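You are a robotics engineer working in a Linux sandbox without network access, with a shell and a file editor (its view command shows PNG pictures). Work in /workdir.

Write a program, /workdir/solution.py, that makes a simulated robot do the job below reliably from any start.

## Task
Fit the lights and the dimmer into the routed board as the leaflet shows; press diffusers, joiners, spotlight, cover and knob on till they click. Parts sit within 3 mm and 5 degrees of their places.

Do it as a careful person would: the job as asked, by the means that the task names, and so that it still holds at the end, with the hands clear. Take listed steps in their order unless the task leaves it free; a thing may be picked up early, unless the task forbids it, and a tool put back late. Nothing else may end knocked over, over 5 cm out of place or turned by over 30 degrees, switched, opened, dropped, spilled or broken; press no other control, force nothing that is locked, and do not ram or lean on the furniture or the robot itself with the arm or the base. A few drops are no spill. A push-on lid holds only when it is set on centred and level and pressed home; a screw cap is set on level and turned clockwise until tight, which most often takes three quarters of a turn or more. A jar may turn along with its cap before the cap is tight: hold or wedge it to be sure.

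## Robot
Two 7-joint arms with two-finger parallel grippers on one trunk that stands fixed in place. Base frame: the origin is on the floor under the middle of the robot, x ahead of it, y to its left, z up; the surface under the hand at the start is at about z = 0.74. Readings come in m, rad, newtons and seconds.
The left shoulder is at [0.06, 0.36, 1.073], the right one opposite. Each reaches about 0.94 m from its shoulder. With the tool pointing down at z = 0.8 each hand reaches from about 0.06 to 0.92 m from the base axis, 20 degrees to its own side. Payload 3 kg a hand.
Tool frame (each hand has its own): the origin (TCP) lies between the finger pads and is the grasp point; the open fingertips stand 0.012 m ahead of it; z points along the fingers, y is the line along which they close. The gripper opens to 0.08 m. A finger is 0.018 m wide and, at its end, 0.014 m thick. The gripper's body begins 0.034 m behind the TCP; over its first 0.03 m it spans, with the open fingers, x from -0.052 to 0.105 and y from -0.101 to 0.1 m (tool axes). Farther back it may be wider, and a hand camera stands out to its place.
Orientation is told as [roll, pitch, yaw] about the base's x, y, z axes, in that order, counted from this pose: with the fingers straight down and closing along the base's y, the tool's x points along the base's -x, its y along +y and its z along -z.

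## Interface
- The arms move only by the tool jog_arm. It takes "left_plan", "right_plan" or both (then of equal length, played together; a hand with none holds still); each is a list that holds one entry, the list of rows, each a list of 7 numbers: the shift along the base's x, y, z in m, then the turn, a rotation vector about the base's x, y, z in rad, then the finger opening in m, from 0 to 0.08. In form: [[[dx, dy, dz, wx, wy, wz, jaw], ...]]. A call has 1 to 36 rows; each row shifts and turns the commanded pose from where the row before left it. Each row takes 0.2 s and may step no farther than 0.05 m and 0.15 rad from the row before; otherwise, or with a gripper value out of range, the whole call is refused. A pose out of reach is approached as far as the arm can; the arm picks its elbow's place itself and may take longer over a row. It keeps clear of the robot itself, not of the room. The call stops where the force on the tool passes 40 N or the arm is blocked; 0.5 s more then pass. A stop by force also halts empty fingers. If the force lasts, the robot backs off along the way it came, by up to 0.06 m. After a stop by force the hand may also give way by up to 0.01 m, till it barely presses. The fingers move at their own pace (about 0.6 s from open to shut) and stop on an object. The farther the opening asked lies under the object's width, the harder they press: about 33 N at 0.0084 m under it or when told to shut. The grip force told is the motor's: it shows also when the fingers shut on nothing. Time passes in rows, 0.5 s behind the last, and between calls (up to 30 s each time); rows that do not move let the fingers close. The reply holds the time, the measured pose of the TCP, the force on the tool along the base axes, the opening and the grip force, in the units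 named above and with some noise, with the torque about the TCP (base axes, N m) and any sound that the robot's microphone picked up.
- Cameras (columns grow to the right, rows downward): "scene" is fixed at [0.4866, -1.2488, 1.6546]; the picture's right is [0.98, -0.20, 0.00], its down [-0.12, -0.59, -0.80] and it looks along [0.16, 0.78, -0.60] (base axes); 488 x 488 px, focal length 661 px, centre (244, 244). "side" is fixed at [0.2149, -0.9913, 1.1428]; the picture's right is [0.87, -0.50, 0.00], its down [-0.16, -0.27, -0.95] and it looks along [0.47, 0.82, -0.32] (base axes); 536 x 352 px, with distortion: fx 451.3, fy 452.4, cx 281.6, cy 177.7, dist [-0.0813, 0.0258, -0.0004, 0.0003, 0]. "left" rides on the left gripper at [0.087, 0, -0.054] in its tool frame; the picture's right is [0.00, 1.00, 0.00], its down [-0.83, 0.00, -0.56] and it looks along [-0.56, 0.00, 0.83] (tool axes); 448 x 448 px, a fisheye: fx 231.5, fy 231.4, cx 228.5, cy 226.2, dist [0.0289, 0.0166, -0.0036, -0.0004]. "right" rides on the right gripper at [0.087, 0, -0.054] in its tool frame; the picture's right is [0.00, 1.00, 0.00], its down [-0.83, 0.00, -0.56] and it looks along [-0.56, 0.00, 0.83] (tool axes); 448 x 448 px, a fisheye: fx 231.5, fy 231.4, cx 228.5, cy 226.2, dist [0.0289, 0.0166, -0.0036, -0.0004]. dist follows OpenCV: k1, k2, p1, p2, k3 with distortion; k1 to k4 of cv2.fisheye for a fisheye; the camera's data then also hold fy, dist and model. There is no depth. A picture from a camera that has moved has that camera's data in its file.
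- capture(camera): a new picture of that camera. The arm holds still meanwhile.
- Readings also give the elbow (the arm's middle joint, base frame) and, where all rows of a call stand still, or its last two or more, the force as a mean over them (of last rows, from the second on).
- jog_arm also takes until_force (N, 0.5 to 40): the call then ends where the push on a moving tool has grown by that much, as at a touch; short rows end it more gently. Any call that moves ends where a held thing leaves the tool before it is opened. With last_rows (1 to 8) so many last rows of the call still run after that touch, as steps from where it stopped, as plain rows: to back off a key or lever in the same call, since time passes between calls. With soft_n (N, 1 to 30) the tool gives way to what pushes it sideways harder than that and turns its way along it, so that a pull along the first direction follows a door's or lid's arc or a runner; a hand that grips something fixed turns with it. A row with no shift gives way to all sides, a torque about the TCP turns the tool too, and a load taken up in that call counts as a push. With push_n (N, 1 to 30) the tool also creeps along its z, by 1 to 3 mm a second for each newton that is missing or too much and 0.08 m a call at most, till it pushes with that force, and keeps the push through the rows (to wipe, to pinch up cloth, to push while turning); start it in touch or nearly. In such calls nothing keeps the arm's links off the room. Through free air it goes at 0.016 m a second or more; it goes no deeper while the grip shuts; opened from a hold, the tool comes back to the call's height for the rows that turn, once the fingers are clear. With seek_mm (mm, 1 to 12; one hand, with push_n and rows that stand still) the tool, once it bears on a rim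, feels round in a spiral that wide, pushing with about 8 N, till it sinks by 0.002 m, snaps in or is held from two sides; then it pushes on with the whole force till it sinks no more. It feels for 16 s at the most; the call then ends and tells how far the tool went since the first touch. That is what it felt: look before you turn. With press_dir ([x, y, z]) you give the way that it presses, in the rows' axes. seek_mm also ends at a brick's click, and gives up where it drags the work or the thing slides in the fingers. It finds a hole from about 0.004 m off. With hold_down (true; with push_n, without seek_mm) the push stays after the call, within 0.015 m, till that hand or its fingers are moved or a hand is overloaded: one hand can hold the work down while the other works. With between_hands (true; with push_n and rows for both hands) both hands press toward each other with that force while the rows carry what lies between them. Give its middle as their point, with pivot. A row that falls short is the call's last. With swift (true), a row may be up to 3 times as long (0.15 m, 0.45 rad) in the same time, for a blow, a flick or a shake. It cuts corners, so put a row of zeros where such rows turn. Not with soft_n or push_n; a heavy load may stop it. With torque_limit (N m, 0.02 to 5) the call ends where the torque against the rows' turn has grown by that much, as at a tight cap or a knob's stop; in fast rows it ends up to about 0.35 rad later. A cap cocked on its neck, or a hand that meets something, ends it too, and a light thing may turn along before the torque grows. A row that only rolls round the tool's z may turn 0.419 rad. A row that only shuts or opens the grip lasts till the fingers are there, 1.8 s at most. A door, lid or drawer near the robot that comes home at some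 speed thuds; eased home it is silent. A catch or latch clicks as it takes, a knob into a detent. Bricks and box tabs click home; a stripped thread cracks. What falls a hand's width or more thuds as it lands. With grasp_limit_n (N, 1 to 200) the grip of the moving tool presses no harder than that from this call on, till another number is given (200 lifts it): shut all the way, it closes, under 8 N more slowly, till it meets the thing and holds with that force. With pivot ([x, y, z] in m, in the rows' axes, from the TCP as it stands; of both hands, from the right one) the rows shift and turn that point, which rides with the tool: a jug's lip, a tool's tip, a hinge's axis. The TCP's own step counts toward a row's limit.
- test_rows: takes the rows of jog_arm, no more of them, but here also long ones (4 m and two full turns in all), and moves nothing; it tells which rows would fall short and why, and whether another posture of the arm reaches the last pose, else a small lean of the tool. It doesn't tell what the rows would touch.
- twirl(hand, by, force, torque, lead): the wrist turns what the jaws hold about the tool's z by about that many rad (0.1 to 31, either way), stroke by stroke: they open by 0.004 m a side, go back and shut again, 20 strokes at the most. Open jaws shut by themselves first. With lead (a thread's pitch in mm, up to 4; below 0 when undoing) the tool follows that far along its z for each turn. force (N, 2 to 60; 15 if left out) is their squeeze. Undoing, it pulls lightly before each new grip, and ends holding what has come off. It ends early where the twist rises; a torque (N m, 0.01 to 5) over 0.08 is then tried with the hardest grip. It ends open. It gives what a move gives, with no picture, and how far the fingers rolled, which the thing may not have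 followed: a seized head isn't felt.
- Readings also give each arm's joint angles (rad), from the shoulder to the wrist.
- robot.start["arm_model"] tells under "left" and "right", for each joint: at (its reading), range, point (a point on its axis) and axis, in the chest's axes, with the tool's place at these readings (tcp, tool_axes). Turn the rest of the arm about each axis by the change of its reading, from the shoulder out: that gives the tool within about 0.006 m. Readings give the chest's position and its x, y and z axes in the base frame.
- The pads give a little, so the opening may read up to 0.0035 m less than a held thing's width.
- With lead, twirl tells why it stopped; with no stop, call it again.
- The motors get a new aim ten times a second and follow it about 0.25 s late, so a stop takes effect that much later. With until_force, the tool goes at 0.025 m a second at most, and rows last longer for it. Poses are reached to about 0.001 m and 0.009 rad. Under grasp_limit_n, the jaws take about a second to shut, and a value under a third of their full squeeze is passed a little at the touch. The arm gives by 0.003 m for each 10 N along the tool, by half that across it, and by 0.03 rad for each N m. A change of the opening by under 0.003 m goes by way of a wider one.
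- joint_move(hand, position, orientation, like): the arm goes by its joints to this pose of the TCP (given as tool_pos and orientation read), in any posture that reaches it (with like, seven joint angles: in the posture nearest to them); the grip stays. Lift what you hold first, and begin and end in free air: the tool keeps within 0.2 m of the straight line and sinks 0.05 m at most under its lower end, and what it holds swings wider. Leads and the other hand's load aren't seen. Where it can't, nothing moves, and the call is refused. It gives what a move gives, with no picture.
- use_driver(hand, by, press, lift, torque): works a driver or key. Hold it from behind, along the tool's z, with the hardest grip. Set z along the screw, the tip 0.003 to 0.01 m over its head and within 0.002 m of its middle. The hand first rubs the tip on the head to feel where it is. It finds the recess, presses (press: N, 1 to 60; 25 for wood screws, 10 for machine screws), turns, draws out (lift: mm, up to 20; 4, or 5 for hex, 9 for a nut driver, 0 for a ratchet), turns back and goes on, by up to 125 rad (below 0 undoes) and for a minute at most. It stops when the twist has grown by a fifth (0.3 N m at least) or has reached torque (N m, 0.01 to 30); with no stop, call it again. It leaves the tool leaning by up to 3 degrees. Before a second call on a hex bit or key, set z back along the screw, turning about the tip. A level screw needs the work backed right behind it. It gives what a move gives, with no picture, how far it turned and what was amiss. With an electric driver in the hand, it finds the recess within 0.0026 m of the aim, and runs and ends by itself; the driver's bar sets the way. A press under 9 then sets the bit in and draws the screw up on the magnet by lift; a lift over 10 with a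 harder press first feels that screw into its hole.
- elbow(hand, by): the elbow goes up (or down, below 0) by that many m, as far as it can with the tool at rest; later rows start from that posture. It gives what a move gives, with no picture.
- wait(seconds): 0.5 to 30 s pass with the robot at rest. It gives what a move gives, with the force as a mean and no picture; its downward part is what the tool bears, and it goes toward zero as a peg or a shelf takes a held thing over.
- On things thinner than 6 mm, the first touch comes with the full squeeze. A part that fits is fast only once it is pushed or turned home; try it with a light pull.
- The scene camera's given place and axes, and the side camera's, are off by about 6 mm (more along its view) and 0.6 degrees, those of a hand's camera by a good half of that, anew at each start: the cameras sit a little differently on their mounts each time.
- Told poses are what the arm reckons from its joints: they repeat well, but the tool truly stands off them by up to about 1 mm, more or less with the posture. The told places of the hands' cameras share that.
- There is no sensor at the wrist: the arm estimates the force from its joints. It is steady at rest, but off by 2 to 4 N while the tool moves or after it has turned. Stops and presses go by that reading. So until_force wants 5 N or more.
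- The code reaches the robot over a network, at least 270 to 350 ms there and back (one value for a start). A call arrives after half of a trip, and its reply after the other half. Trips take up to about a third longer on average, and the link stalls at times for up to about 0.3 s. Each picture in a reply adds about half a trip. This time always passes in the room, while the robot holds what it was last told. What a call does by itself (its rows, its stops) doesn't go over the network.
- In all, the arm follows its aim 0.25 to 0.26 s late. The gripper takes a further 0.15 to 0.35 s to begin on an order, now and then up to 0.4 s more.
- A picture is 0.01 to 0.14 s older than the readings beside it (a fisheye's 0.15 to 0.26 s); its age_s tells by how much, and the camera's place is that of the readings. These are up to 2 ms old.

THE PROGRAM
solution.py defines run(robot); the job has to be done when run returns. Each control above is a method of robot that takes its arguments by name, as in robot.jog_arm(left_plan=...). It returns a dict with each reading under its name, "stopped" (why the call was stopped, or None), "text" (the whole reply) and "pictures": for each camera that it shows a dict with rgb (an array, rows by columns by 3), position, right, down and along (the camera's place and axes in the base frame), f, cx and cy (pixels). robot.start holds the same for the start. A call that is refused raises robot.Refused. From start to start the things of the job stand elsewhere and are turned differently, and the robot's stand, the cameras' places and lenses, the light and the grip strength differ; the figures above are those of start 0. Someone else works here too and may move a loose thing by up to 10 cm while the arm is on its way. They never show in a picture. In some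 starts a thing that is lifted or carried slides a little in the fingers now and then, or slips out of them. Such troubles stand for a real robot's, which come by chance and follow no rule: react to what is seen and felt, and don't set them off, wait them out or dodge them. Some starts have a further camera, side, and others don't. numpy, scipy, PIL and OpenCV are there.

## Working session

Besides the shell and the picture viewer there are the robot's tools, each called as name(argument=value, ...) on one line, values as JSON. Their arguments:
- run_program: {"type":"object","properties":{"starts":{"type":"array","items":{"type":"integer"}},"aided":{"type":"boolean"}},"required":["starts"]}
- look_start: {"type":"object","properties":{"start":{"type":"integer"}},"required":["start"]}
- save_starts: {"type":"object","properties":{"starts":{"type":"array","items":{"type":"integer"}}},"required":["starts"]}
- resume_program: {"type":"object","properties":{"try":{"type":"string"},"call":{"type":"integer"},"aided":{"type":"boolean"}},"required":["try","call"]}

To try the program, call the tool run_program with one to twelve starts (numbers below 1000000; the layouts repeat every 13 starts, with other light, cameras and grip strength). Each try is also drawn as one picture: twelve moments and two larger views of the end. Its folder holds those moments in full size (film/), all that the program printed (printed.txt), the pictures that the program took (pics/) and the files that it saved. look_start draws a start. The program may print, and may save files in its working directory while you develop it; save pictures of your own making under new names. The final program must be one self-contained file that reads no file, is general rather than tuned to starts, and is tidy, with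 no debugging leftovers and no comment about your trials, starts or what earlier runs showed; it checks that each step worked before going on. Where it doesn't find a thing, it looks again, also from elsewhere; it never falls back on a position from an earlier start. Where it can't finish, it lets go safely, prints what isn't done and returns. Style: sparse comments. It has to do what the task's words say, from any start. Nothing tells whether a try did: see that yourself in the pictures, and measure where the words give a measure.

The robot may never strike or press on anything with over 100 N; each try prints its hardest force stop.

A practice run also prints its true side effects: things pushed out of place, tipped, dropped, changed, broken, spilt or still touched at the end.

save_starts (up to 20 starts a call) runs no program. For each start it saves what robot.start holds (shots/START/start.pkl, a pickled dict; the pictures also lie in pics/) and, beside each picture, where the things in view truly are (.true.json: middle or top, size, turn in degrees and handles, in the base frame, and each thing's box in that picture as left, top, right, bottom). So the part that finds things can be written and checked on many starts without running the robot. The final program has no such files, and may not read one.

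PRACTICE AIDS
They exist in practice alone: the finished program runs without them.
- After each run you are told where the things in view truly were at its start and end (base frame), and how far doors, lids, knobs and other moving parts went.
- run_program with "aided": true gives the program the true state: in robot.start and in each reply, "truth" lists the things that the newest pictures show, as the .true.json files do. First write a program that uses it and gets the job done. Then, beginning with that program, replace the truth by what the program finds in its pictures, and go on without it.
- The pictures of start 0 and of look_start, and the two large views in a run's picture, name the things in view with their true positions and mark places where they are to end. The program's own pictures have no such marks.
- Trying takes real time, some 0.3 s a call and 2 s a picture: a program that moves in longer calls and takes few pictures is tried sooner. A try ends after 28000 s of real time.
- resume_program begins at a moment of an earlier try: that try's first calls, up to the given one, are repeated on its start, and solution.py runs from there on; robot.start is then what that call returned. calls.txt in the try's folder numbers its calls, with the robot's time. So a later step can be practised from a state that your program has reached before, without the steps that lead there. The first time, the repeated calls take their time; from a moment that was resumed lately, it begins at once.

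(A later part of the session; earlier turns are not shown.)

```bash
cd /workdir && cat src/a_*.py src/b_*.py
```

```text
"""Assembles the light panel: light bars, diffusers, joiners, spotlight, dimmer module, cover and knob."""
import contextlib
import copy
import itertools
from dataclasses import dataclass

import cv2
import numpy as np
from numpy.linalg import inv, norm
from scipy.ndimage import maximum_filter1d
from scipy.optimize import least_squares
from scipy.signal import argrelmin
from scipy.spatial.transform import Rotation

MM = 0.001
DEG = np.pi / 180
TABLE = 0.740
UP = np.array([0.0, 0.0, 1.0])
RANDOM = np.random.default_rng(0)


# ---------------------------------------------------------------- frames

def frame(position=(0, 0, 0), rotation=np.eye(3)):
    pose = np.eye(4)
    pose[:3, :3], pose[:3, 3] = rotation, position
    return pose


def turn(vector):
    return Rotation.from_rotvec(vector).as_matrix()


def rotvec(rotation):
    return Rotation.from_matrix(rotation).as_rotvec()


def flat(x, y, z, yaw=0.0):
    c, s = np.cos(yaw), np.sin(yaw)
    return np.array([[c, -s, 0, x], [s, c, 0, y], [0, 0, 1, z], [0, 0, 0, 1]])


def shifted(pose, by):
    return frame(pose[:3, 3] + by, pose[:3, :3])


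def backed(tool, by):
    return shifted(tool, -by * tool[:3, 2])


def levelled(pose, z):
    return flat(*pose[:2, 3], z, yaw_of(pose))


def apply(pose, points):
    return np.asarray(points, float) @ pose[:3, :3].T + pose[:3, 3]


def yaw_of(pose):
    return np.arctan2(pose[1, 0], pose[0, 0])


def tilt_of(pose):
    return np.arccos(np.clip(pose[2, 2], -1, 1))


def wrap(angle, period=2 * np.pi):
    return (angle + period / 2) % period - period / 2


def unit(vector):
    return vector / (norm(vector, axis=-1, keepdims=True) + 1e-12)


def swing(start, end):
    """The shortest turn from one direction to another, as a rotation vector."""
    axis = np.cross(start, end)
    return unit(axis) * np.arctan2(norm(axis), np.dot(start, end))


def corners(*spans):
    return np.array(list(itertools.product(*spans)), float)


def grown(points, margin):
    """The points of a body, widened on the level."""
    angles = np.arange(8) * np.pi / 4
    return (points[:, None] + margin * np.c_[np.cos(angles), np.sin(angles), 0 * angles]).reshape(-1, 3)


def distance(first, second):
    """Gap between the footprints of two convex bodies; below 0 where they overlap."""
    angles = np.arange(180) * 2 * DEG
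    directions = np.array([np.cos(angles), np.sin(angles)])
    return ((first[:, :2] @ directions).min(0) - (second[:, :2] @ directions).max(0)).max()


# ---------------------------------------------------------------- shapes (given in mm)

ANY, DARK, WARM, GOLD = (0, 0, 0), (-0.58, -0.58, -0.58), (0.8, 0.55, 0), (0.6, 0.2, -0.8)


def edge_rows(points, tangents, normals, tint, weight):
    """Edge samples: point, tangent, outward normal, colour of the inside against the outside, weight."""
    rows = np.empty((len(points), 13))
    rows[:, :3], rows[:, 3:6], rows[:, 6:9] = np.multiply(points, MM), tangents, normals
    rows[:, 9:12], rows[:, 12] = tint, weight
    return rows


def loop(size, z, tint=ANY, at=(0, 0), weight=1.0):
    """A level circle (size is its diameter) or rectangle (size is a pair)."""
    if np.isscalar(size):
        angles = np.linspace(0, 2 * np.pi, int(np.clip(size, 8, 44)), endpoint=False)
        normals = np.c_[np.cos(angles), np.sin(angles), 0 * angles]
        points = normals * size / 2
    else:
        points, normals = [], []
        for axis, sign in itertools.product((0, 1), (-1, 1)):
            half = max(size[1 - axis] / 2 - 2, 0)
            for along in np.linspace(-half, half, int(np.clip(half * 0.8, 1, 12 + half / 5))):
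                normals.append(np.eye(3)[axis] * sign)
                points.append(normals[-1] * size[axis] / 2 + np.eye(3)[1 - axis] * along)
    return edge_rows(np.add(points, [*at, z]), np.cross(UP, normals), normals, tint, weight)


@dataclass
class Prism:
    size: object
    bottom: float
    top: float

    def __post_init__(self):
        self.round = np.isscalar(self.size)
        if self.round:
            angles = np.arange(16) * np.pi / 8
            sides, reach = np.c_[np.cos(angles), np.sin(angles), 0 * angles], [self.size * 0.48] * 16
            outline = sides[:, :2] * self.size * 0.505
        else:
            sides, reach = np.r_[np.eye(3)[:2], -np.eye(3)[:2]], np.tile(self.size, 2) / 2
            outline = corners((-0.5, 0.5), (-0.5, 0.5)) * self.size
        self.planes = np.r_[sides, [UP, -UP]], (np.r_[reach, self.top, -self.bottom] - 0.5) * MM
        self.hull = np.array([[*p, z] for p in outline for z in (self.bottom, self.top)]) * MM

    def uprights(self, eye):
        """The vertical edges, or a cylinder's outline as seen from the eye."""
        if self.round:
            half = np.arccos(min(1, self.size / 2 * MM / (norm(eye[:2]) + 1e-9)))
            angles = np.arctan2(eye[1], eye[0]) + np.array([-half, half])
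            feet = np.c_[np.cos(angles), np.sin(angles)] * self.size / 2
        else:
            feet = corners((-0.5, 0.5), (-0.5, 0.5)) * self.size
        points = np.reshape([[*p, z] for p in feet for z in np.arange(self.bottom + 1.8, self.top - 1, 3)], (-1, 3))
        return edge_rows(points, UP, unit(points * [1, 1, 0]), ANY, 0.7)

    def hides(self, points, eye):
        normals, offsets = self.planes
        room, slope = offsets - points @ normals.T, (eye - points) @ normals.T
        crossing = room / np.where(abs(slope) < 1e-9, 1e-9, slope)
        enter = np.where(slope < 0, crossing, 0).max(1)
        return enter.clip(0) < np.where(slope >= 0, crossing, 1).min(1)


class Shape:
    """Origin in the middle of the underside; the first solid is the one that is gripped."""

    def __init__(self, solids, loops, sunk=(np.zeros((0, 13)),)):
        self.solids, self.loops, self.sunk, self.body = solids, np.vstack(loops), np.vstack(sunk), solids[0]
        self.round = self.body.round
        self.length, self.width = np.broadcast_to(self.body.size, 2) * MM
        self.height = self.body.top * MM
        self.middle = UP * self.height / 2
        self.hull = np.vstack([s.hull for s in solids])
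        self.skin = np.vstack([loop(s.size, z)[:, :3] for s in solids for z in (s.bottom, s.top)])
        self.period = 0 if self.round else np.pi / 2 if self.length == self.width else np.pi
        self.slim = self.period == np.pi
        self.tipping = np.arctan2(self.hull[self.hull[:, 2] == 0, 1].max(), self.height / 2)

    def resting(self, rotation):
        """The pose with that turn in which the part touches level ground, its middle over the origin."""
        return frame(-np.r_[(rotation @ self.middle)[:2], (self.hull @ rotation[2]).min()], rotation)

    def rests(self):
        """The poses in which the part can lie on level ground."""
        poses = [self.resting(turn([roll * DEG, 0, 0])) for roll in range(-1, 182)]
        heights = np.array([apply(pose, self.middle)[2] for pose in poses])
        return [poses[k] for k in argrelmin(heights)[0]]

    def edges(self, eye):
        rows = np.vstack([self.loops] + [s.uprights(eye) for s in self.solids])
        ray = eye - self.sunk[:, :3]
        return np.r_[rows[~np.any([s.hides(rows[:, :3], eye) for s in self.solids], axis=0)],
                     self.sunk[ray[:, 2] > np.maximum(abs(ray[:, 1]), abs(ray[:, 0]) * 0.55)]]


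def led_places(length):
    count = int((length - 8) / 12.5)
    return (np.arange(count) - (count - 1) / 2) * 12.5


def light_bar(length):
    leds = [loop((4, 3.2), 12, GOLD, (x, 0)) for x in led_places(length)]
    return Shape([Prism((length, 18), 0, 16)],
                 [loop((length, 18), 16), loop((length - 5.4, 12.6), 16, DARK, weight=0.4),
                  loop((length, 18), 0, weight=0.3)], leds)


def diffuser(length):
    tongue = (length - 7, 10.6)
    return Shape([Prism((length, 18), 5.5, 14.5), Prism((length, 15), 13, 16.6), Prism(tongue, 0, 6)],
                 [loop((length, 18), 14.2, weight=0.6), loop((length, 16.4), 16, weight=0.6), loop((length, 18), 5.5),
                  loop(tongue, 0, weight=0.6), loop(tongue, 5.5, weight=0.6)])


JOINER = Shape([Prism(30, 0, 22)], [loop(30, 21), loop(30, 1), loop(11.5, 22.2, GOLD, weight=2)])
SPOTLIGHT = Shape([Prism(54, 10, 22), Prism(48, 0, 10.5)],
                  [loop(52.5, 21.8), loop(53.6, 10, weight=0.4), loop(47.5, 0.3, weight=0.3)])
MODULE = Shape([Prism((44, 44), 0, 20), Prism(6, 20, 38)],
               [loop((43.4, 43.4), 19.7), loop((43.8, 43.8), 0.8), loop(6, 38, weight=0.5)]
               + [loop(5.6, 20.3, GOLD, at) for at in corners((-15, 15), (-15, 15))])
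COVER = Shape([Prism((53, 53), 0, 15)],
              [loop((53, 53), 15), loop((53, 53), 0.3), loop(13.4, 15), loop((45.6, 45.6), 0, DARK)])
KNOB = Shape([Prism(28, 0, 18)], [loop(26.2, 18), loop(28, 0.8), loop(8.4, 0, DARK, weight=3)])
LENGTHS = {"long": 210, "medium": 102, "short": 66}
CHANNELS = {"long": (0, 70, 0), "medium": (125, 0, 90), "short": (-125, 18, 90)}
JOINER_PLACES = [(-125, 70, 0), (125, 70, 0), (125, -70, 0)]
SPOT_PLACE, DIMMER_PLACE = (0, -30, 0), (-125, -56, 0)
POCKETS = [((211.6, 19.6), CHANNELS["long"]), ((19.6, 103.6), CHANNELS["medium"]), ((19.6, 67.6), CHANNELS["short"]),
           (49.6, SPOT_PLACE), ((45.6, 45.6), DIMMER_PLACE)] + [(31.6, at) for at in JOINER_PLACES]
BOARD = Shape([Prism((340, 220), 0, 24)],
              [loop((340, 220), 24, WARM)] + [loop(size, 24, DARK, at[:2]) for size, at in POCKETS])


# ---------------------------------------------------------------- pictures

def finger_boxes(gap):
    """Corner points of the pads and finger links in the tool frame."""
    half = gap / 2 / MM
    pad = corners((-9, 9), (half, half + 13.5), (-7, 12))
    link = np.r_[corners((-9, 9), (half + 5, half + 13.5), (-7,)), corners((-11, 11), (half + 6, half + 26), (-34, -22))]
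    return [box * [MM, side * MM, MM] for side in (-1, 1) for box in (pad, link)]


def camera_frame(picture):
    axes = np.array([picture["right"], picture["down"], picture["along"]], float).T
    return frame(picture["position"], turn(rotvec(axes)))


class Mount:
    """Where a hand camera sits on its tool: as told, and as calibrated."""

    def __init__(self, told):
        self.told, self.true, self.slack = told, told, 14


class View:
    def __init__(self, picture, mount, tool, gap):
        self.rgb = np.asarray(picture["rgb"], np.float32)[:, :, :3]
        self.light = (self.rgb / 255) ** 2.2
        self.focal = np.array([picture["f"], picture.get("fy", picture["f"])])
        self.centre = np.array([picture["cx"], picture["cy"]]) - 0.5
        self.dist = np.asarray(picture["dist"], float)
        self.mount, self.tool, self.gap = mount, tool, gap
        self.masks = {}

    @property
    def camera(self):
        return self.tool @ self.mount.true

    def project(self, points):
        camera = self.camera
        q = (points - camera[:3, 3]) @ camera[:3, :3]
        radius = np.hypot(q[..., 0], q[..., 1]) + 1e-12
        angle = np.arctan2(radius, q[..., 2])
        square, k = np.minimum(angle, 1.4) ** 2, self.dist
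        bent = angle * (1 + square * (k[0] + square * (k[1] + square * (k[2] + square * k[3]))))
        return q[..., :2] * (bent / radius)[..., None] * self.focal + self.centre

    def sample(self, image, pixels):
        pixels = pixels.astype(np.float32)
        return cv2.remap(image, pixels[..., 0], pixels[..., 1], cv2.INTER_LINEAR)

    def blot(self, mask, points, margin):
        """Blanks the picture of a convex body. Straight edges bend in a fisheye, so long bodies go by slices."""
        first, second = np.triu_indices(len(points), 1) if len(points) <= 12 else ([0], [0])
        share = np.linspace(0, 1, 13)[:, None, None]
        dense = np.r_[points, (points[first] * share + points[second] * (1 - share)).reshape(-1, 3)]
        along = dense[:, np.ptp(dense, axis=0).argmax()]
        cuts = np.linspace(along.min(), along.max(), 2 + int(np.ptp(along) / 0.06))
        pixels = self.project(dense).clip(-2000, 2000).round().astype(np.int32)
        for low, high in zip(cuts, cuts[1:]):
            outline = cv2.convexHull(pixels[(along > low - 0.012) & (along < high + 0.012)])
            cv2.fillConvexPoly(mask, outline, 0)
            cv2.polylines(mask, [outline], True, 0, 2 * margin + 1)

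    @property
    def open(self):
        """Mask of the pixels that the hand itself doesn't cover."""
        slack = self.mount.slack
        if slack not in self.masks:
            mask = self.masks[slack] = np.zeros(self.rgb.shape[:2], np.uint8)
            cv2.circle(mask, tuple(self.centre.astype(int).tolist()), int(self.focal[0] * 1.13), 1, -1)
            mask[:3], mask[:, :3], mask[:, -3:] = 0, 0, 0
            lip = self.project(apply(self.tool, corners((0.017,), np.linspace(-0.11, 0.11, 15), (-0.032,))))
            below = np.r_[lip, [[2000, lip[-1, 1]], [2000, 2000], [-2000, 2000], [-2000, lip[0, 1]]]]
            cv2.fillPoly(mask, [(below - [0, slack]).astype(np.int32)], 0)
            for box in finger_boxes(self.gap):
                self.blot(mask, apply(self.tool, box), slack)
        return self.masks[slack]

    def without(self, bodies):
        """The same view with these bodies blanked."""
        view = copy.copy(self)
        view.masks = {self.mount.slack: self.open.copy()}
        for points in bodies:
            self.blot(view.open, points, 3)
        return view


# ---------------------------------------------------------------- fitting a shape to its edges

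STEP = 0.5


@dataclass
class Fit:
    pose: np.ndarray
    support: float = 0.0
    seen: float = 0.0
    evidence: float = 0.0


def edge_profiles(view, shape, pose, axes, reach):
    """For each edge sample in sight: the contrast along its normal, its Jacobian and its weight."""
    rows = shape.edges(apply(inv(pose), view.camera[:3, 3]))
    points = apply(pose, rows[:, :3])
    pixels = view.project(points)
    keep = view.sample(view.open, pixels[None])[0] > 0
    total = rows[:, 12].sum()
    rows, points, pixels = rows[keep], points[keep], pixels[keep]
    offsets = np.arange(-reach - 1, reach + 1.01, STEP)
    if not len(rows):
        return np.zeros((0, len(offsets) - 4)), np.zeros((0, 6)), np.zeros(0), total
    slopes = np.stack([view.project(points + 1e-5 * axis) - pixels for axis in axes[:3, :3].T], 1) / 1e-5
    to_axes = pose[:3, :3].T @ axes[:3, :3]
    tangent = unit(np.einsum("ni,nij->nj", rows[:, 3:6] @ to_axes, slopes))
    normal = tangent[:, ::-1] * [-1, 1]
    normal *= np.where(np.einsum("ni,nij,nj->n", rows[:, 6:9] @ to_axes, slopes, normal) < 0, -1, 1)[:, None]
    line = pixels[:, None] + offsets[:, None] * normal[:, None]
    colour = sum(view.sample(view.light, line + side * tangent[:, None]) for side in (-1, 0, 1)) / 3
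    colour *= 116 / (colour.mean((1, 2), keepdims=True) + 0.004) ** 0.55
    fall = (colour[:, :-4] + colour[:, 1:-3] - colour[:, 3:-1] - colour[:, 4:]) / 3
    tint = rows[:, None, 9:12]
    contrast = np.where(tint.any(2), (fall * tint).sum(2).clip(0), norm(fall, axis=2))
    contrast *= view.sample(view.open, line[:, 2:-2]) > 0
    push = np.einsum("nij,nj->ni", slopes, normal)
    return contrast, np.c_[push, np.cross(apply(inv(axes), points), push)], rows[:, 12], total


def best_offset(contrast, jacobian, weight, state, spread):
    """Random search for the small motion that puts most samples on strong edges."""
    strength = cv2.GaussianBlur(np.pad(contrast / (contrast + 18), ((0, 0), (1, 1))), (5, 1), 1.2)
    middle, rows = strength.shape[1] // 2, np.arange(len(weight))
    trials = np.r_[np.zeros((1, 6)), RANDOM.normal(size=(1200, 6)) * spread]
    for shrink in (0.35, 0.12, 0.05, 0):
        columns = (trials @ jacobian.T / STEP + middle).round().astype(int).clip(0, 2 * middle)
        score = strength[rows, columns] @ weight / weight.sum() - 0.002 * (((state + trials) / spread) ** 2).sum(1)
        best = trials[np.argsort(-score)[:16]]
        along_axes = best[0] + np.vstack([np.diag(spread) * size for size in np.linspace(-2, 2, 30)])
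        trials = np.r_[best, along_axes, np.repeat(best, 25, 0) + RANDOM.normal(size=(400, 6)) * spread * shrink]
    return best[0]


def nearest_peaks(contrast, within):
    offsets = (np.arange(contrast.shape[1]) - contrast.shape[1] // 2) * STEP
    peaks = np.zeros_like(contrast)
    inner = contrast[:, 1:-1]
    peaks[:, 1:-1] = inner * ((inner >= contrast[:, :-2]) & (inner > contrast[:, 2:]))
    column = (peaks * np.exp(-0.5 * (offsets / within) ** 2)).argmax(1).clip(1, len(offsets) - 2)
    rows = np.arange(len(column))
    before, top, after = (contrast[rows, column + k] for k in (-1, 0, 1))
    fine = ((before - after) / np.minimum(before - 2 * top + after, -1e-6) / 2).clip(-1, 1)
    return offsets[column] + fine * STEP, peaks[rows, column]


def fit_shape(shape, pose, views, spread, axes=None, search=(12, 6)):
    """Moves the pose until the shape's edges lie on the pictures'. spread: prior per axis, in mm and degrees."""
    spread = np.multiply(spread, [MM] * 3 + [DEG] * 3)
    axes = frame(apply(pose, shape.middle), (pose if axes is None else axes)[:3, :3])
    local, state = inv(axes) @ pose, np.zeros(6)
    for stage, reach in enumerate([*search, 3, 3, 3]):
        moved = axes @ frame(state[:3], turn(state[3:]))
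        parts = [edge_profiles(view, shape, moved @ local, moved, reach) for view in views]
        contrast, jacobian, weight = (np.concatenate([p[k] for p in parts]) for k in range(3))
        if len(weight) < 10:
            return Fit(pose)
        if stage < len(search):
            state = state + best_offset(contrast, jacobian, weight, state, spread)
            continue
        offset, peak = nearest_peaks(contrast, 1.5)
        trust, change = weight * peak ** 2 / (peak ** 2 + 6 ** 2), np.zeros(6)
        for width in (1.2, 0.8, 0.5, 0.5):
            robust = trust / (1 + ((offset - jacobian @ change) / width) ** 2)
            information = (jacobian.T * robust) @ jacobian + np.diag(spread ** -2.0)
            change = np.linalg.solve(information, jacobian.T @ (robust * offset) - state / spread ** 2)
        state = state + change
    agree = trust * np.exp(-0.5 * ((offset - jacobian @ change) / 0.8) ** 2)
    return Fit(axes @ frame(state[:3], turn(state[3:])) @ local, agree.sum() / weight.sum(),
               max(p[2].sum() / p[3] for p in parts), (agree - 0.35 * weight).sum())


def calibrate(mount, views, board):
    """Finds the camera's true place on the tool, and the board, from views of the board."""
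    marks = corners((-0.12, 0.12), (-0.07, 0.07), (BOARD.height,))
    for spread, search in (((7, 7, 5, 0.6, 0.6, 1.5), (20, 8)), ((1.5, 1.5, 1.5, 0.5, 0.5, 0.5), (4,))):
        fits = [(v, fit_shape(BOARD, board, [v], spread, search=search)) for v in views]
        sights = [(v.tool, apply(inv(v.camera) @ f.pose, marks)) for v, f in fits if f.support > 0.5 and f.seen > 0.3]
        if len(sights) < 3:
            return None

        def unpack(x):
            return (mount.told @ frame(x[:3] * MM, turn(x[3:6] * DEG)),
                    flat(board[0, 3] + x[6] * MM, board[1, 3] + x[7] * MM, TABLE + x[8] * MM, yaw_of(board) + x[9] * DEG))

        def residuals(x):
            camera, pose = unpack(x)
            misses = [(apply(tool @ camera, seen) - apply(pose, marks)).ravel() / (0.6 * MM) for tool, seen in sights]
            return np.concatenate(misses + [x[:3] / 5, x[3:6] / 0.5, [x[8] / 0.3]])

        mount.true, board = unpack(least_squares(residuals, np.zeros(10), loss="soft_l1").x)
        mount.slack = 3
    return board
```

```bash
cd /workdir && cat src/c_*.py src/e_*.py
```

```text
# ---------------------------------------------------------------- finding things on the table

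class Grid:
    """A top-down raster: rows run along x, columns along y."""

    def __init__(self, low, high, cell):
        self.low, self.cell = np.array(low, float), cell
        self.size = tuple(np.ceil((np.array(high) - low) / cell).astype(int))

    def points(self):
        return np.stack(np.indices(self.size), -1) * self.cell + self.low

    def index(self, points):
        index = ((points[..., :2] - self.low) / self.cell).round().astype(int)
        return index[..., 0].clip(0, self.size[0] - 1), index[..., 1].clip(0, self.size[1] - 1)

    def footprint(self, points, margin=0.0):
        mask = np.zeros(self.size, np.uint8)
        outline = cv2.convexHull(((points[:, 1::-1] - self.low[::-1]) / self.cell * 16).round().astype(np.int32))
        cv2.fillConvexPoly(mask, outline, 1, shift=4)
        if margin:
            cv2.polylines(mask, [outline], True, 1, max(1, round(2 * margin / self.cell)), shift=4)
        return mask > 0


def ramp(value, start, end):
    return np.clip((value - start) / (end - start), 0, 1)


def pocket_outline(size, at):
    return Prism(size, 23, 24).hull + [at[0] * MM, at[1] * MM, 0]


def from_above(view, points):
    """The picture resampled at the given points, and how well each of them is seen."""
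    pixels = view.project(points)
    ray = view.camera[:3, 3] - points
    distance = norm(ray, axis=-1)
    quality = (ray[..., 2].clip(0) / distance) ** 3 / np.maximum(distance, 0.2) ** 2 * 0.04
    smooth = cv2.GaussianBlur(view.rgb, (0, 0), 0.7)
    return view.sample(smooth, pixels) + 4, quality * (view.sample(view.open, pixels) > 0)


def table_colour(colour, weight):
    """The commonest near-neutral colour."""
    samples = np.log(colour[weight > 0.05][::7])
    if len(samples) < 50:
        return np.full(3, 140.0)
    hue = samples - samples.mean(1, keepdims=True)
    for width, centre in ((0.16, np.zeros(3)), (0.08, None), (0.05, None)):
        centre = np.median(hue[near], 0) if centre is None else centre
        near = norm(hue - centre, axis=1) < max(width, np.percentile(norm(hue - centre, axis=1), 5))
    return np.exp(np.median(samples[near], 0))


def colour_maps(views, grid, board=None):
    """How white, black, green, gold, red, wooden and bare each cell looks, merged over the views."""
    on_board = pockets = np.zeros(grid.size, bool)
    if board is not None:
        on_board = grid.footprint(apply(board, BOARD.hull))
        pockets = np.any([grid.footprint(apply(board, pocket_outline(*p)), 0.003) for p in POCKETS], 0)
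    height = TABLE + np.where(on_board, 0.036, 0.017 if board is not None else BOARD.height)
    points, total, maps = np.dstack([grid.points(), height]), 1e-9, {}
    for view in views:
        colour, weight = from_above(view, points)
        if board is not None:
            beside, off_top = (from_above(view.without([apply(board, body)]), points)[1] > 0
                               for body in (BOARD.hull, pocket_outline((330, 210), (0, 0))))
            weight = weight * np.where(on_board, ~off_top, beside)
        colour = np.log(colour / table_colour(colour, weight * ~on_board))
        ground = np.zeros_like(colour)
        for region in (on_board, ~on_board):
            known = region & ~pockets & (weight > 0)
            if known.sum() > 50:
                filled = np.where(known[..., None], colour, np.median(colour[known], 0))
                coded = (filled * 60 + 160).clip(0, 255).astype(np.uint8)
                ground[region] = (cv2.medianBlur(coded, int(0.055 / grid.cell) * 2 + 1)[region] - 160.0) / 60
        (r, g, b), lift, hue = colour.transpose(2, 0, 1), colour - ground, np.ptp(colour, axis=2)
        scores = {
            "white": np.where(on_board, ramp(hue, 0.26, 0.16) * ramp(lift[..., 2], -0.4, -0.2),
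                              ramp(hue, 0.42, 0.25) * ramp(lift[..., 0], 0.08, 0.26)),
            "black": ramp(hue + 0.2 * pockets, 0.6, 0.35) * ramp(lift.mean(2), -0.22, -0.5),
            "green": ramp(g - np.maximum(r, b), 0.08, 0.22),
            "gold": ramp(g - b - 0.25 * on_board, 0.12, 0.35) * ramp(r - g, 0.5, 0.35) * ramp(r - g, -0.05, 0.05),
            "red": ramp(r - np.maximum(g, b), 0.55, 0.8),
            "wood": ramp(g - b, 0.08, 0.18) * ramp(r - g, 0.24, 0.16) * ramp(r, -0.1, 0.1),
            "bare": ramp(hue, 0.16, 0.09) * ramp(abs(lift.mean(2) + 0.1), 0.42, 0.26),
        }
        total = total + weight
        for name, score in scores.items():
            maps[name] = maps.get(name, 0) + score * weight
    maps = {name: (score / (total + 0.004)).astype(np.float32) for name, score in maps.items()}
    return maps | {"seen": total, "open": np.ones(grid.size, np.float32)}


def stencil(shape, yaw, cell):
    """Matched filter: the footprint counts for, a band round it against."""
    half = int(np.hypot(shape.length, shape.width) / 2 / cell) + 7
    x, y = np.abs(((np.stack(np.indices((2 * half + 1,) * 2), -1) - half) * cell @ flat(0, 0, 0, yaw)[:2, :2])
                  .transpose(2, 0, 1))
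    if shape.round:
        past = [np.hypot(x, y) - shape.width / 2]
        outside = past[0]
    else:
        past = [x - shape.length / 2, y - shape.width / 2]
        outside = np.maximum(*past)
    inside = ramp(outside, cell / 2, -cell / 2)
    bands = [(outside < 0.01) & (own > 0.003) & (other < 0 if own is not other else True)
             for own, other in zip(past, past[::-1])]
    return (inside / inside.sum() - sum(band / band.sum() for band in bands) * 0.7).astype(np.float32)


def board_stencil(yaw, cell):
    grid = Grid((-0.22, -0.22), (0.22 + cell / 2,) * 2, cell)
    pose = flat(0, 0, 0, yaw)
    holes = np.any([grid.footprint(apply(pose, pocket_outline(*p))) for p in POCKETS], 0)
    wood = grid.footprint(apply(pose, BOARD.hull))
    band = grid.footprint(apply(pose, BOARD.hull), 0.015) & ~wood
    wood &= ~holes
    return (wood / wood.sum() - 0.6 * holes / holes.sum() - 0.4 * band / band.sum()).astype(np.float32)


def matches(score, grid, stencils, count, least, size=(0.04, 0.04)):
    """The best places and headings for a set of (yaw, stencil) in a score map, each with room of that size."""
    best, heading = np.full(grid.size, -1, np.float32), np.zeros(grid.size)
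    for yaw, kernel in stencils:
        response = cv2.filter2D(score, -1, kernel, borderType=cv2.BORDER_CONSTANT)
        heading[response > best] = yaw
        best = np.maximum(best, response)
    found = []
    while len(found) < count and best.max() > least:
        row, column = np.unravel_index(best.argmax(), grid.size)
        found.append((best[row, column], *(grid.low + np.array([row, column]) * grid.cell), heading[row, column]))
        taken = apply(flat(*found[-1][1:3], 0, found[-1][3]), corners((-0.5, 0.5), (-0.5, 0.5), (0,)) * [*size, 0])
        best[grid.footprint(taken)] = -1
    return found


def guess_board(views):
    grid = Grid((0.4, -0.6), (1.2, 0.6), 0.005)
    stencils = [(yaw, board_stencil(yaw, grid.cell)) for yaw in np.arange(0, 360, 4) * DEG]
    return [flat(x, y, TABLE, yaw) for _, x, y, yaw in matches(colour_maps(views, grid)["wood"], grid, stencils, 1, 0.25)]


def find_board(views):
    fits = [fit_shape(BOARD, guess, [view], (7, 7, 4, 0.5, 0.5, 2), search=(20, 10))
            for guess in guess_board(views) for view in views]
    fit = max(fits, key=lambda fit: fit.support * fit.seen, default=Fit(None))
    return levelled(fit.pose, TABLE) if fit.support > 0.5 else None


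def find_leaflet(maps, grid, board):
    """The foot of the leaflet, which stands behind the board; its x axis points to the back."""
    paper = np.clip(maps["white"] + maps["wood"], 0, 1) * ~grid.footprint(apply(board, BOARD.hull), 0.004)
    offsets = (np.stack(np.indices((241, 241)), -1) - 120) * grid.cell
    stencils = []
    for yaw in np.arange(-40, 41, 2) * DEG:
        back, side = (offsets @ flat(0, 0, 0, yaw)[:2, :2]).transpose(2, 0, 1)
        sheet, front = (abs(side) < 0.21) & (abs(back - 0.01) < 0.01), (abs(side) < 0.21) & (abs(back + 0.01) < 0.01)
        stencils.append((yaw, (sheet / sheet.sum() - front / front.sum()).astype(np.float32)))
    for _, x, y, yaw in matches(paper.astype(np.float32), grid, stencils, 8, 0.35):
        if x > board[0, 3] + 0.08:
            return flat(x - 0.008, y, TABLE, yaw)
    return None


@dataclass(eq=False)
class Part:
    """seat: place on the board. depth: how far it sinks into what guides it. tip: height of the fingertips on it.
    let_go: height over its seat at which it is released. base: the part that it goes on.
    pose: None while it is lost; last: where it was then."""
    name: str
    shape: Shape
    colours: tuple
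    seat: np.ndarray
    depth: float
    tip: float
    let_go: float = 0.0
    base: object = None
    pose: object = None
    last: object = None
    seated: bool = False
    pushed: bool = False
    moves: int = 0
    searches: int = 0

    @property
    def clicks(self):
        return not self.let_go

    @property
    def hull(self):
        return apply(self.pose, self.shape.hull)

    @property
    def centre(self):
        return apply(self.pose, self.shape.middle)

    def forget(self):
        self.last, self.pose = self.centre, None


def make_parts():
    """All parts in the leaflet's order."""
    def seat(place, z):
        return flat(place[0] * MM, place[1] * MM, z * MM, place[2] * DEG)

    bars = [Part(f"{size} light bar", light_bar(length), ("white",), seat(CHANNELS[size], 14), 0.01, 0.0065, 0.005)
            for size, length in LENGTHS.items()]
    diffusers = [Part(f"{size} diffuser", diffuser(length), ("white",), seat(CHANNELS[size], 25), 0.005, 0.0065, base=bar)
                 for (size, length), bar in zip(LENGTHS.items(), bars)]
    joiners = [Part("joiner", JOINER, ("black", "gold"), seat(place, 14), 0.01, 0.0115) for place in JOINER_PLACES]
    spotlight = Part("spotlight", SPOTLIGHT, ("white",), seat(SPOT_PLACE, 14), 0.01, 0.0115)
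    module = Part("dimmer module", MODULE, ("green",), seat(DIMMER_PLACE, 14), 0.01, 0.008, 0.0035)
    cover = Part("dimmer cover", COVER, ("black",), seat(DIMMER_PLACE, 24), 0.01, 0.003, base=module)
    knob = Part("dimmer knob", KNOB, ("gold",), seat(DIMMER_PLACE, 40), 0.012, 0.003, base=module)
    return bars + diffusers + joiners + [spotlight, module, cover, knob]


def best_views(views, hull, count):
    def merit(view):
        ray = view.camera[:3, 3] - hull.mean(0)
        inside = view.sample(view.open, view.project(hull)[None]).mean()
        return inside ** 3 * unit(ray)[2] ** 2 / max(norm(ray), 0.15) ** 2

    ranked = sorted(((merit(v), k) for k, v in enumerate(views)), reverse=True)
    return [views[k] for score, k in ranked[:count] if score > 0.25 * ranked[0][0]]


def led_contrast(shape, pose, views):
    """How much yellower a strip is at the places of a light bar's LEDs than between them."""
    x = led_places(shape.length / MM)
    points = apply(pose, np.stack([np.c_[x + shift, 0 * x, 0 * x + 12] for shift in (0, -6.25, 6.25)]) * MM)
    best = 0.0
    for view in views:
        pixels = view.project(points)
        colour, seen = np.log(view.sample(view.rgb, pixels) + 10), view.sample(view.open, pixels).all(0)
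        yellow = colour[..., 0] - colour[..., 2]
        if seen.sum() >= 2:
            best = max(best, np.median((yellow[0] - yellow[1:].max(0))[seen]))
    return best


def likeness(part, pose, views):
    """Tells upright light bars from diffusers, which have the same outline."""
    if not part.shape.slim or not upright(pose):
        return 1.0
    lit = ramp(led_contrast(part.shape, pose, views), 0.01, 0.05)
    return 1 - 0.7 * (lit if part.clicks else 1 - lit)


def right_hue(part, pose, views):
    """Whether the pictures have the part's own hue where it would be."""
    inner = apply(pose, 0.4 * part.shape.middle + 0.6 * part.shape.skin)
    samples = [np.log(colour / table_colour(view.rgb + 4, view.open))[weight > 0]
               for view in views for colour, weight in [from_above(view, inner[None])]]
    r, g, b = np.median(np.vstack(samples), 0)
    hues = {"green": g - max(r, b) > 0.1, "gold": g - b > max(0.33, r - g + 0.2)}
    return hues.get(part.colours[0], np.ptp([r, g, b]) < 0.27)


def rest_height(board, point):
    """Height of what lies under a point: the board or the table."""
    inside = (abs(apply(inv(board), point)[:2]) < [BOARD.length / 2, BOARD.width / 2]).all()
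    return TABLE + BOARD.height * inside


def upright(pose):
    return tilt_of(pose) < 1.5 * DEG


def standing(shape, doubt):
    """Prior spread for a part at rest, with its place known to about doubt mm."""
    return doubt, doubt, 0.4, 0.1, 0.1, 0.06 * doubt / shape.length


def blobs(part, maps, grid):
    """Places that have the part's colour and about its outline, as (match, x, y, yaw)."""
    shape = part.shape
    yaws = np.arange(0, shape.period, 0.007 / shape.length) if shape.period else [0.0]
    score = np.clip(sum(maps[name] for name in part.colours), 0, 1) * maps["open"]
    return matches(score, grid, [(yaw, stencil(shape, yaw, grid.cell)) for yaw in yaws], 8, 0.1,
                   (1.6 * shape.length, 1.6 * shape.width))


def sightings(part, views, maps, grid, board):
    """Places where the part seems to stand upright, as (quality, pose)."""
    for match, x, y, yaw in blobs(part, maps, grid):
        pose = flat(x, y, rest_height(board, (x, y, 0)), yaw)
        near = best_views(views, apply(pose, part.shape.hull), 2)
        fit = fit_shape(part.shape, pose, near, standing(part.shape, 3)) if near else Fit(pose)
        if fit.seen > 0.4:
            yield fit.support * min(1, 0.4 + match) * likeness(part, fit.pose, near), fit.pose


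def lying(shape, place, views, levels):
    """The best fit of a part that lies near a place in any way; levels: the heights of the ground there."""
    def best_fit(starts, spread):
        fits = [fit_shape(shape, start, views, spread, place, (16, 8, 4)) for start in starts]
        return max(fits, key=lambda fit: fit.evidence)

    def turned(pose, vector):
        middle = frame(apply(pose, shape.middle), place[:3, :3])
        return middle @ frame(rotation=turn(vector)) @ inv(middle) @ pose

    sway, level_fits = np.minimum([12, 0.9 / shape.length, 0.5 / shape.length], 12), []
    for rest in shape.rests():
        period = shape.period if abs(rest[2, 2]) > 0.99 else 2 * np.pi
        for yaws in np.array_split(np.arange(0, period - 0.01, np.pi if shape.slim else 30 * DEG) if period else [0], 2):
            starts = [levelled(place, level) @ flat(0, 0, 0, yaw) @ rest for level in levels for yaw in yaws]
            level_fits += [best_fit(starts, (4 + 4 * shape.slim, 4, 0.3, 0.1, 0.1, sway[2]))] if starts else []
    best = max(level_fits, key=lambda fit: fit.evidence)
    if len(levels) == 1:
        return best
    tips = np.r_[np.diag(sway)[:2], -np.diag(sway)[:2], [[0, 0, 0]]] * 1.7 * DEG
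    leaning = best_fit([turned(fit.pose, tip) for fit in level_fits for tip in tips], np.r_[4, 3, 4, sway])
    return leaning if leaning.evidence > 1.2 * best.evidence + 5 else best


def disc(radius, grid):
    return cv2.getStructuringElement(cv2.MORPH_ELLIPSE, (2 * round(radius / grid.cell) + 1,) * 2)


def table_top(maps, grid, board):
    """The cells that belong to the table, with what lies on it."""
    known = (maps["bare"] > 0.5) | grid.footprint(apply(board, BOARD.hull), 0.01)
    known = cv2.morphologyEx(known.astype(np.uint8), cv2.MORPH_OPEN, disc(0.008, grid))
    known = cv2.morphologyEx(known, cv2.MORPH_CLOSE, disc(0.06, grid))
    labels = cv2.connectedComponents(cv2.morphologyEx(known, cv2.MORPH_OPEN, disc(0.03, grid)))[1]
    return labels == labels[grid.index(board[:3, 3])]


def find_parts(parts, views, maps, grid, board):
    """Gives a pose to each of the parts that is seen; large ones first, so that they explain their cells."""
    for part in sorted(parts, key=lambda p: (-p.shape.length, p.clicks)):
        quality, pose = max(sightings(part, views, maps, grid, board), key=lambda s: s[0], default=(0, None))
        print(part.name, round(quality, 2), end="; ")  # DEV
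        if quality > 0.36:
            part.pose = pose
            maps["open"][grid.footprint(part.hull, 0.004)] = 0


# ---------------------------------------------------------------- driving an arm

class Slipped(Exception):
    """What a hand held is gone."""


class Arm:
    FINGERS_DOWN = np.diag([-1, 1, -1])

    def __init__(self, robot, name):
        start = robot.start
        self.robot, self.name, self.side = robot, name, 1 if name == "left" else -1
        shoulder = np.array(start["arm_model"][name]["point"][0]) @ start["chest axes"] + start["chest position"]
        self.reach = Reach(shoulder, self.side)
        self.parking = tool_at((0.5, 0.45 * self.side, 1.0), np.pi, 0)
        self.held, self.sounds = 0.0, ""
        self.read(start)
        self.aim, self.jaw, self.parked, self.easy_joints = self.tool, 0.08, False, list(self.joints)
        self.mount = Mount(inv(self.tool) @ camera_frame(start["pictures"][name]))

    def read(self, reply):
        rotation = Rotation.from_euler("xyz", reply[f"{self.name}_orientation"]).as_matrix() @ self.FINGERS_DOWN
        self.tool = frame(reply[f"{self.name}_tool_pos"], rotation)
        self.gap, self.force = reply[f"{self.name}_finger_gap"], np.array(reply[f"{self.name}_ft_force"])
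        self.joints = reply[f"{self.name}_joint angles"]
        self.sounds += "".join(line for line in reply["text"].splitlines() if line.startswith("heard"))
        log_reply(self, reply)  # DEV
        if self.held and self.gap < max(self.held - 0.008, 0.003):
            self.held, self.aim = 0.0, self.tool
            raise Slipped(self)

    @property
    def clicked(self):
        return self.sounds.rfind("snap") > self.sounds.rfind("pop")

    def follow(self, poses, jaw=None, speed=0.15, rest=0, **options):
        """Moves through the poses and then stands still for some rows; False if the call was stopped."""
        if jaw is not None:
            self.jaw, self.held = float(np.clip(jaw, 0, 0.08)), 0.0
        rows = []
        for before, after in zip([self.aim, *poses], poses):
            step = np.r_[after[:3, 3] - before[:3, 3], rotvec(after[:3, :3] @ before[:3, :3].T)]
            count = int(max(norm(step[:3]) / (speed * 0.2), norm(step[3:]) / 0.145)) + 1
            rows += [[*(step / count).tolist(), self.jaw]] * count
        rows += [[0.0] * 6 + [self.jaw]] * rest
        rows = sabotage(self, rows, speed)  # DEV
        self.parked = False
        for first in range(0, len(rows), 36):
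            reply = self.robot.jog_arm(**{f"{self.name}_plan": [rows[first:first + 36]]}, **options)
            self.read(reply)
            if reply["stopped"]:
                self.aim = self.tool
                return False
        self.aim = poses[-1] if len(poses) else self.aim
        return True

    def arrive(self, poses, jaw=None, **options):
        """Like follow, but tells whether the tool truly got there, and goes on from where it is."""
        arrived = self.follow(poses, jaw, rest=1, **options) and self.near(poses[-1], 0.004, 3 * DEG)
        if not arrived:
            print("fell short", self.name, rel(poses[-1], self.tool, np.eye(4)), self.joints)  # DEV
            self.read(self.robot.wait(seconds=0.5))
        self.aim = self.tool
        return arrived

    def near(self, pose, shift, angle):
        return norm(pose[:3, 3] - self.tool[:3, 3]) < shift and norm(rotvec(pose[:3, :3] @ self.tool[:3, :3].T)) < angle

    def unwind(self):
        """Goes by the joints to the parking pose, in an easy posture."""
        orientation = Rotation.from_matrix(self.parking[:3, :3] @ self.FINGERS_DOWN).as_euler("xyz")
        with contextlib.suppress(self.robot.Refused):
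            self.read(self.robot.joint_move(hand=self.name, position=self.parking[:3, 3].tolist(),
                                            orientation=orientation.tolist(), like=self.easy_joints))
            self.aim = self.tool

    def open(self, gap):
        self.follow([], gap, rest=1)

    def close_on(self, width):
        """Shuts the fingers; True if they stop on something of about that width."""
        self.open(0)
        self.held = self.gap if max(width - 0.008, 0.005) < self.gap < width + 0.004 else 0.0
        return self.held > 0

    def nudge(self, pose, **options):
        """Moves on from where the joints say the tool is, which makes up for the arm's small misses."""
        self.aim = self.tool
        return self.follow([pose], **{"speed": 0.03, "rest": 1} | options)

    def raised(self, height):
        """The aim, put that far over where the tool is."""
        return shifted(self.aim, UP * (self.tool[2, 3] + height - self.aim[2, 3]))

    def wiggle(self, radius, twist):
        """Circles round the aim, so that what bears on a rim finds its hole."""
        angles = np.arange(17) * np.pi / 6
        poses = [frame(self.aim[:3, 3] + radius * np.array([np.cos(a), np.sin(a), 0]),
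                       turn(UP * twist * np.sin(2.25 * a)) @ self.aim[:3, :3]) for a in angles]
        self.follow([*poses, self.aim], rest=1)

    def look(self):
        reply = self.robot.capture(camera=self.name)
        view = View(reply["pictures"][self.name], self.mount, self.tool, self.gap)
        log_view(self, view, reply)  # DEV
        return view
```

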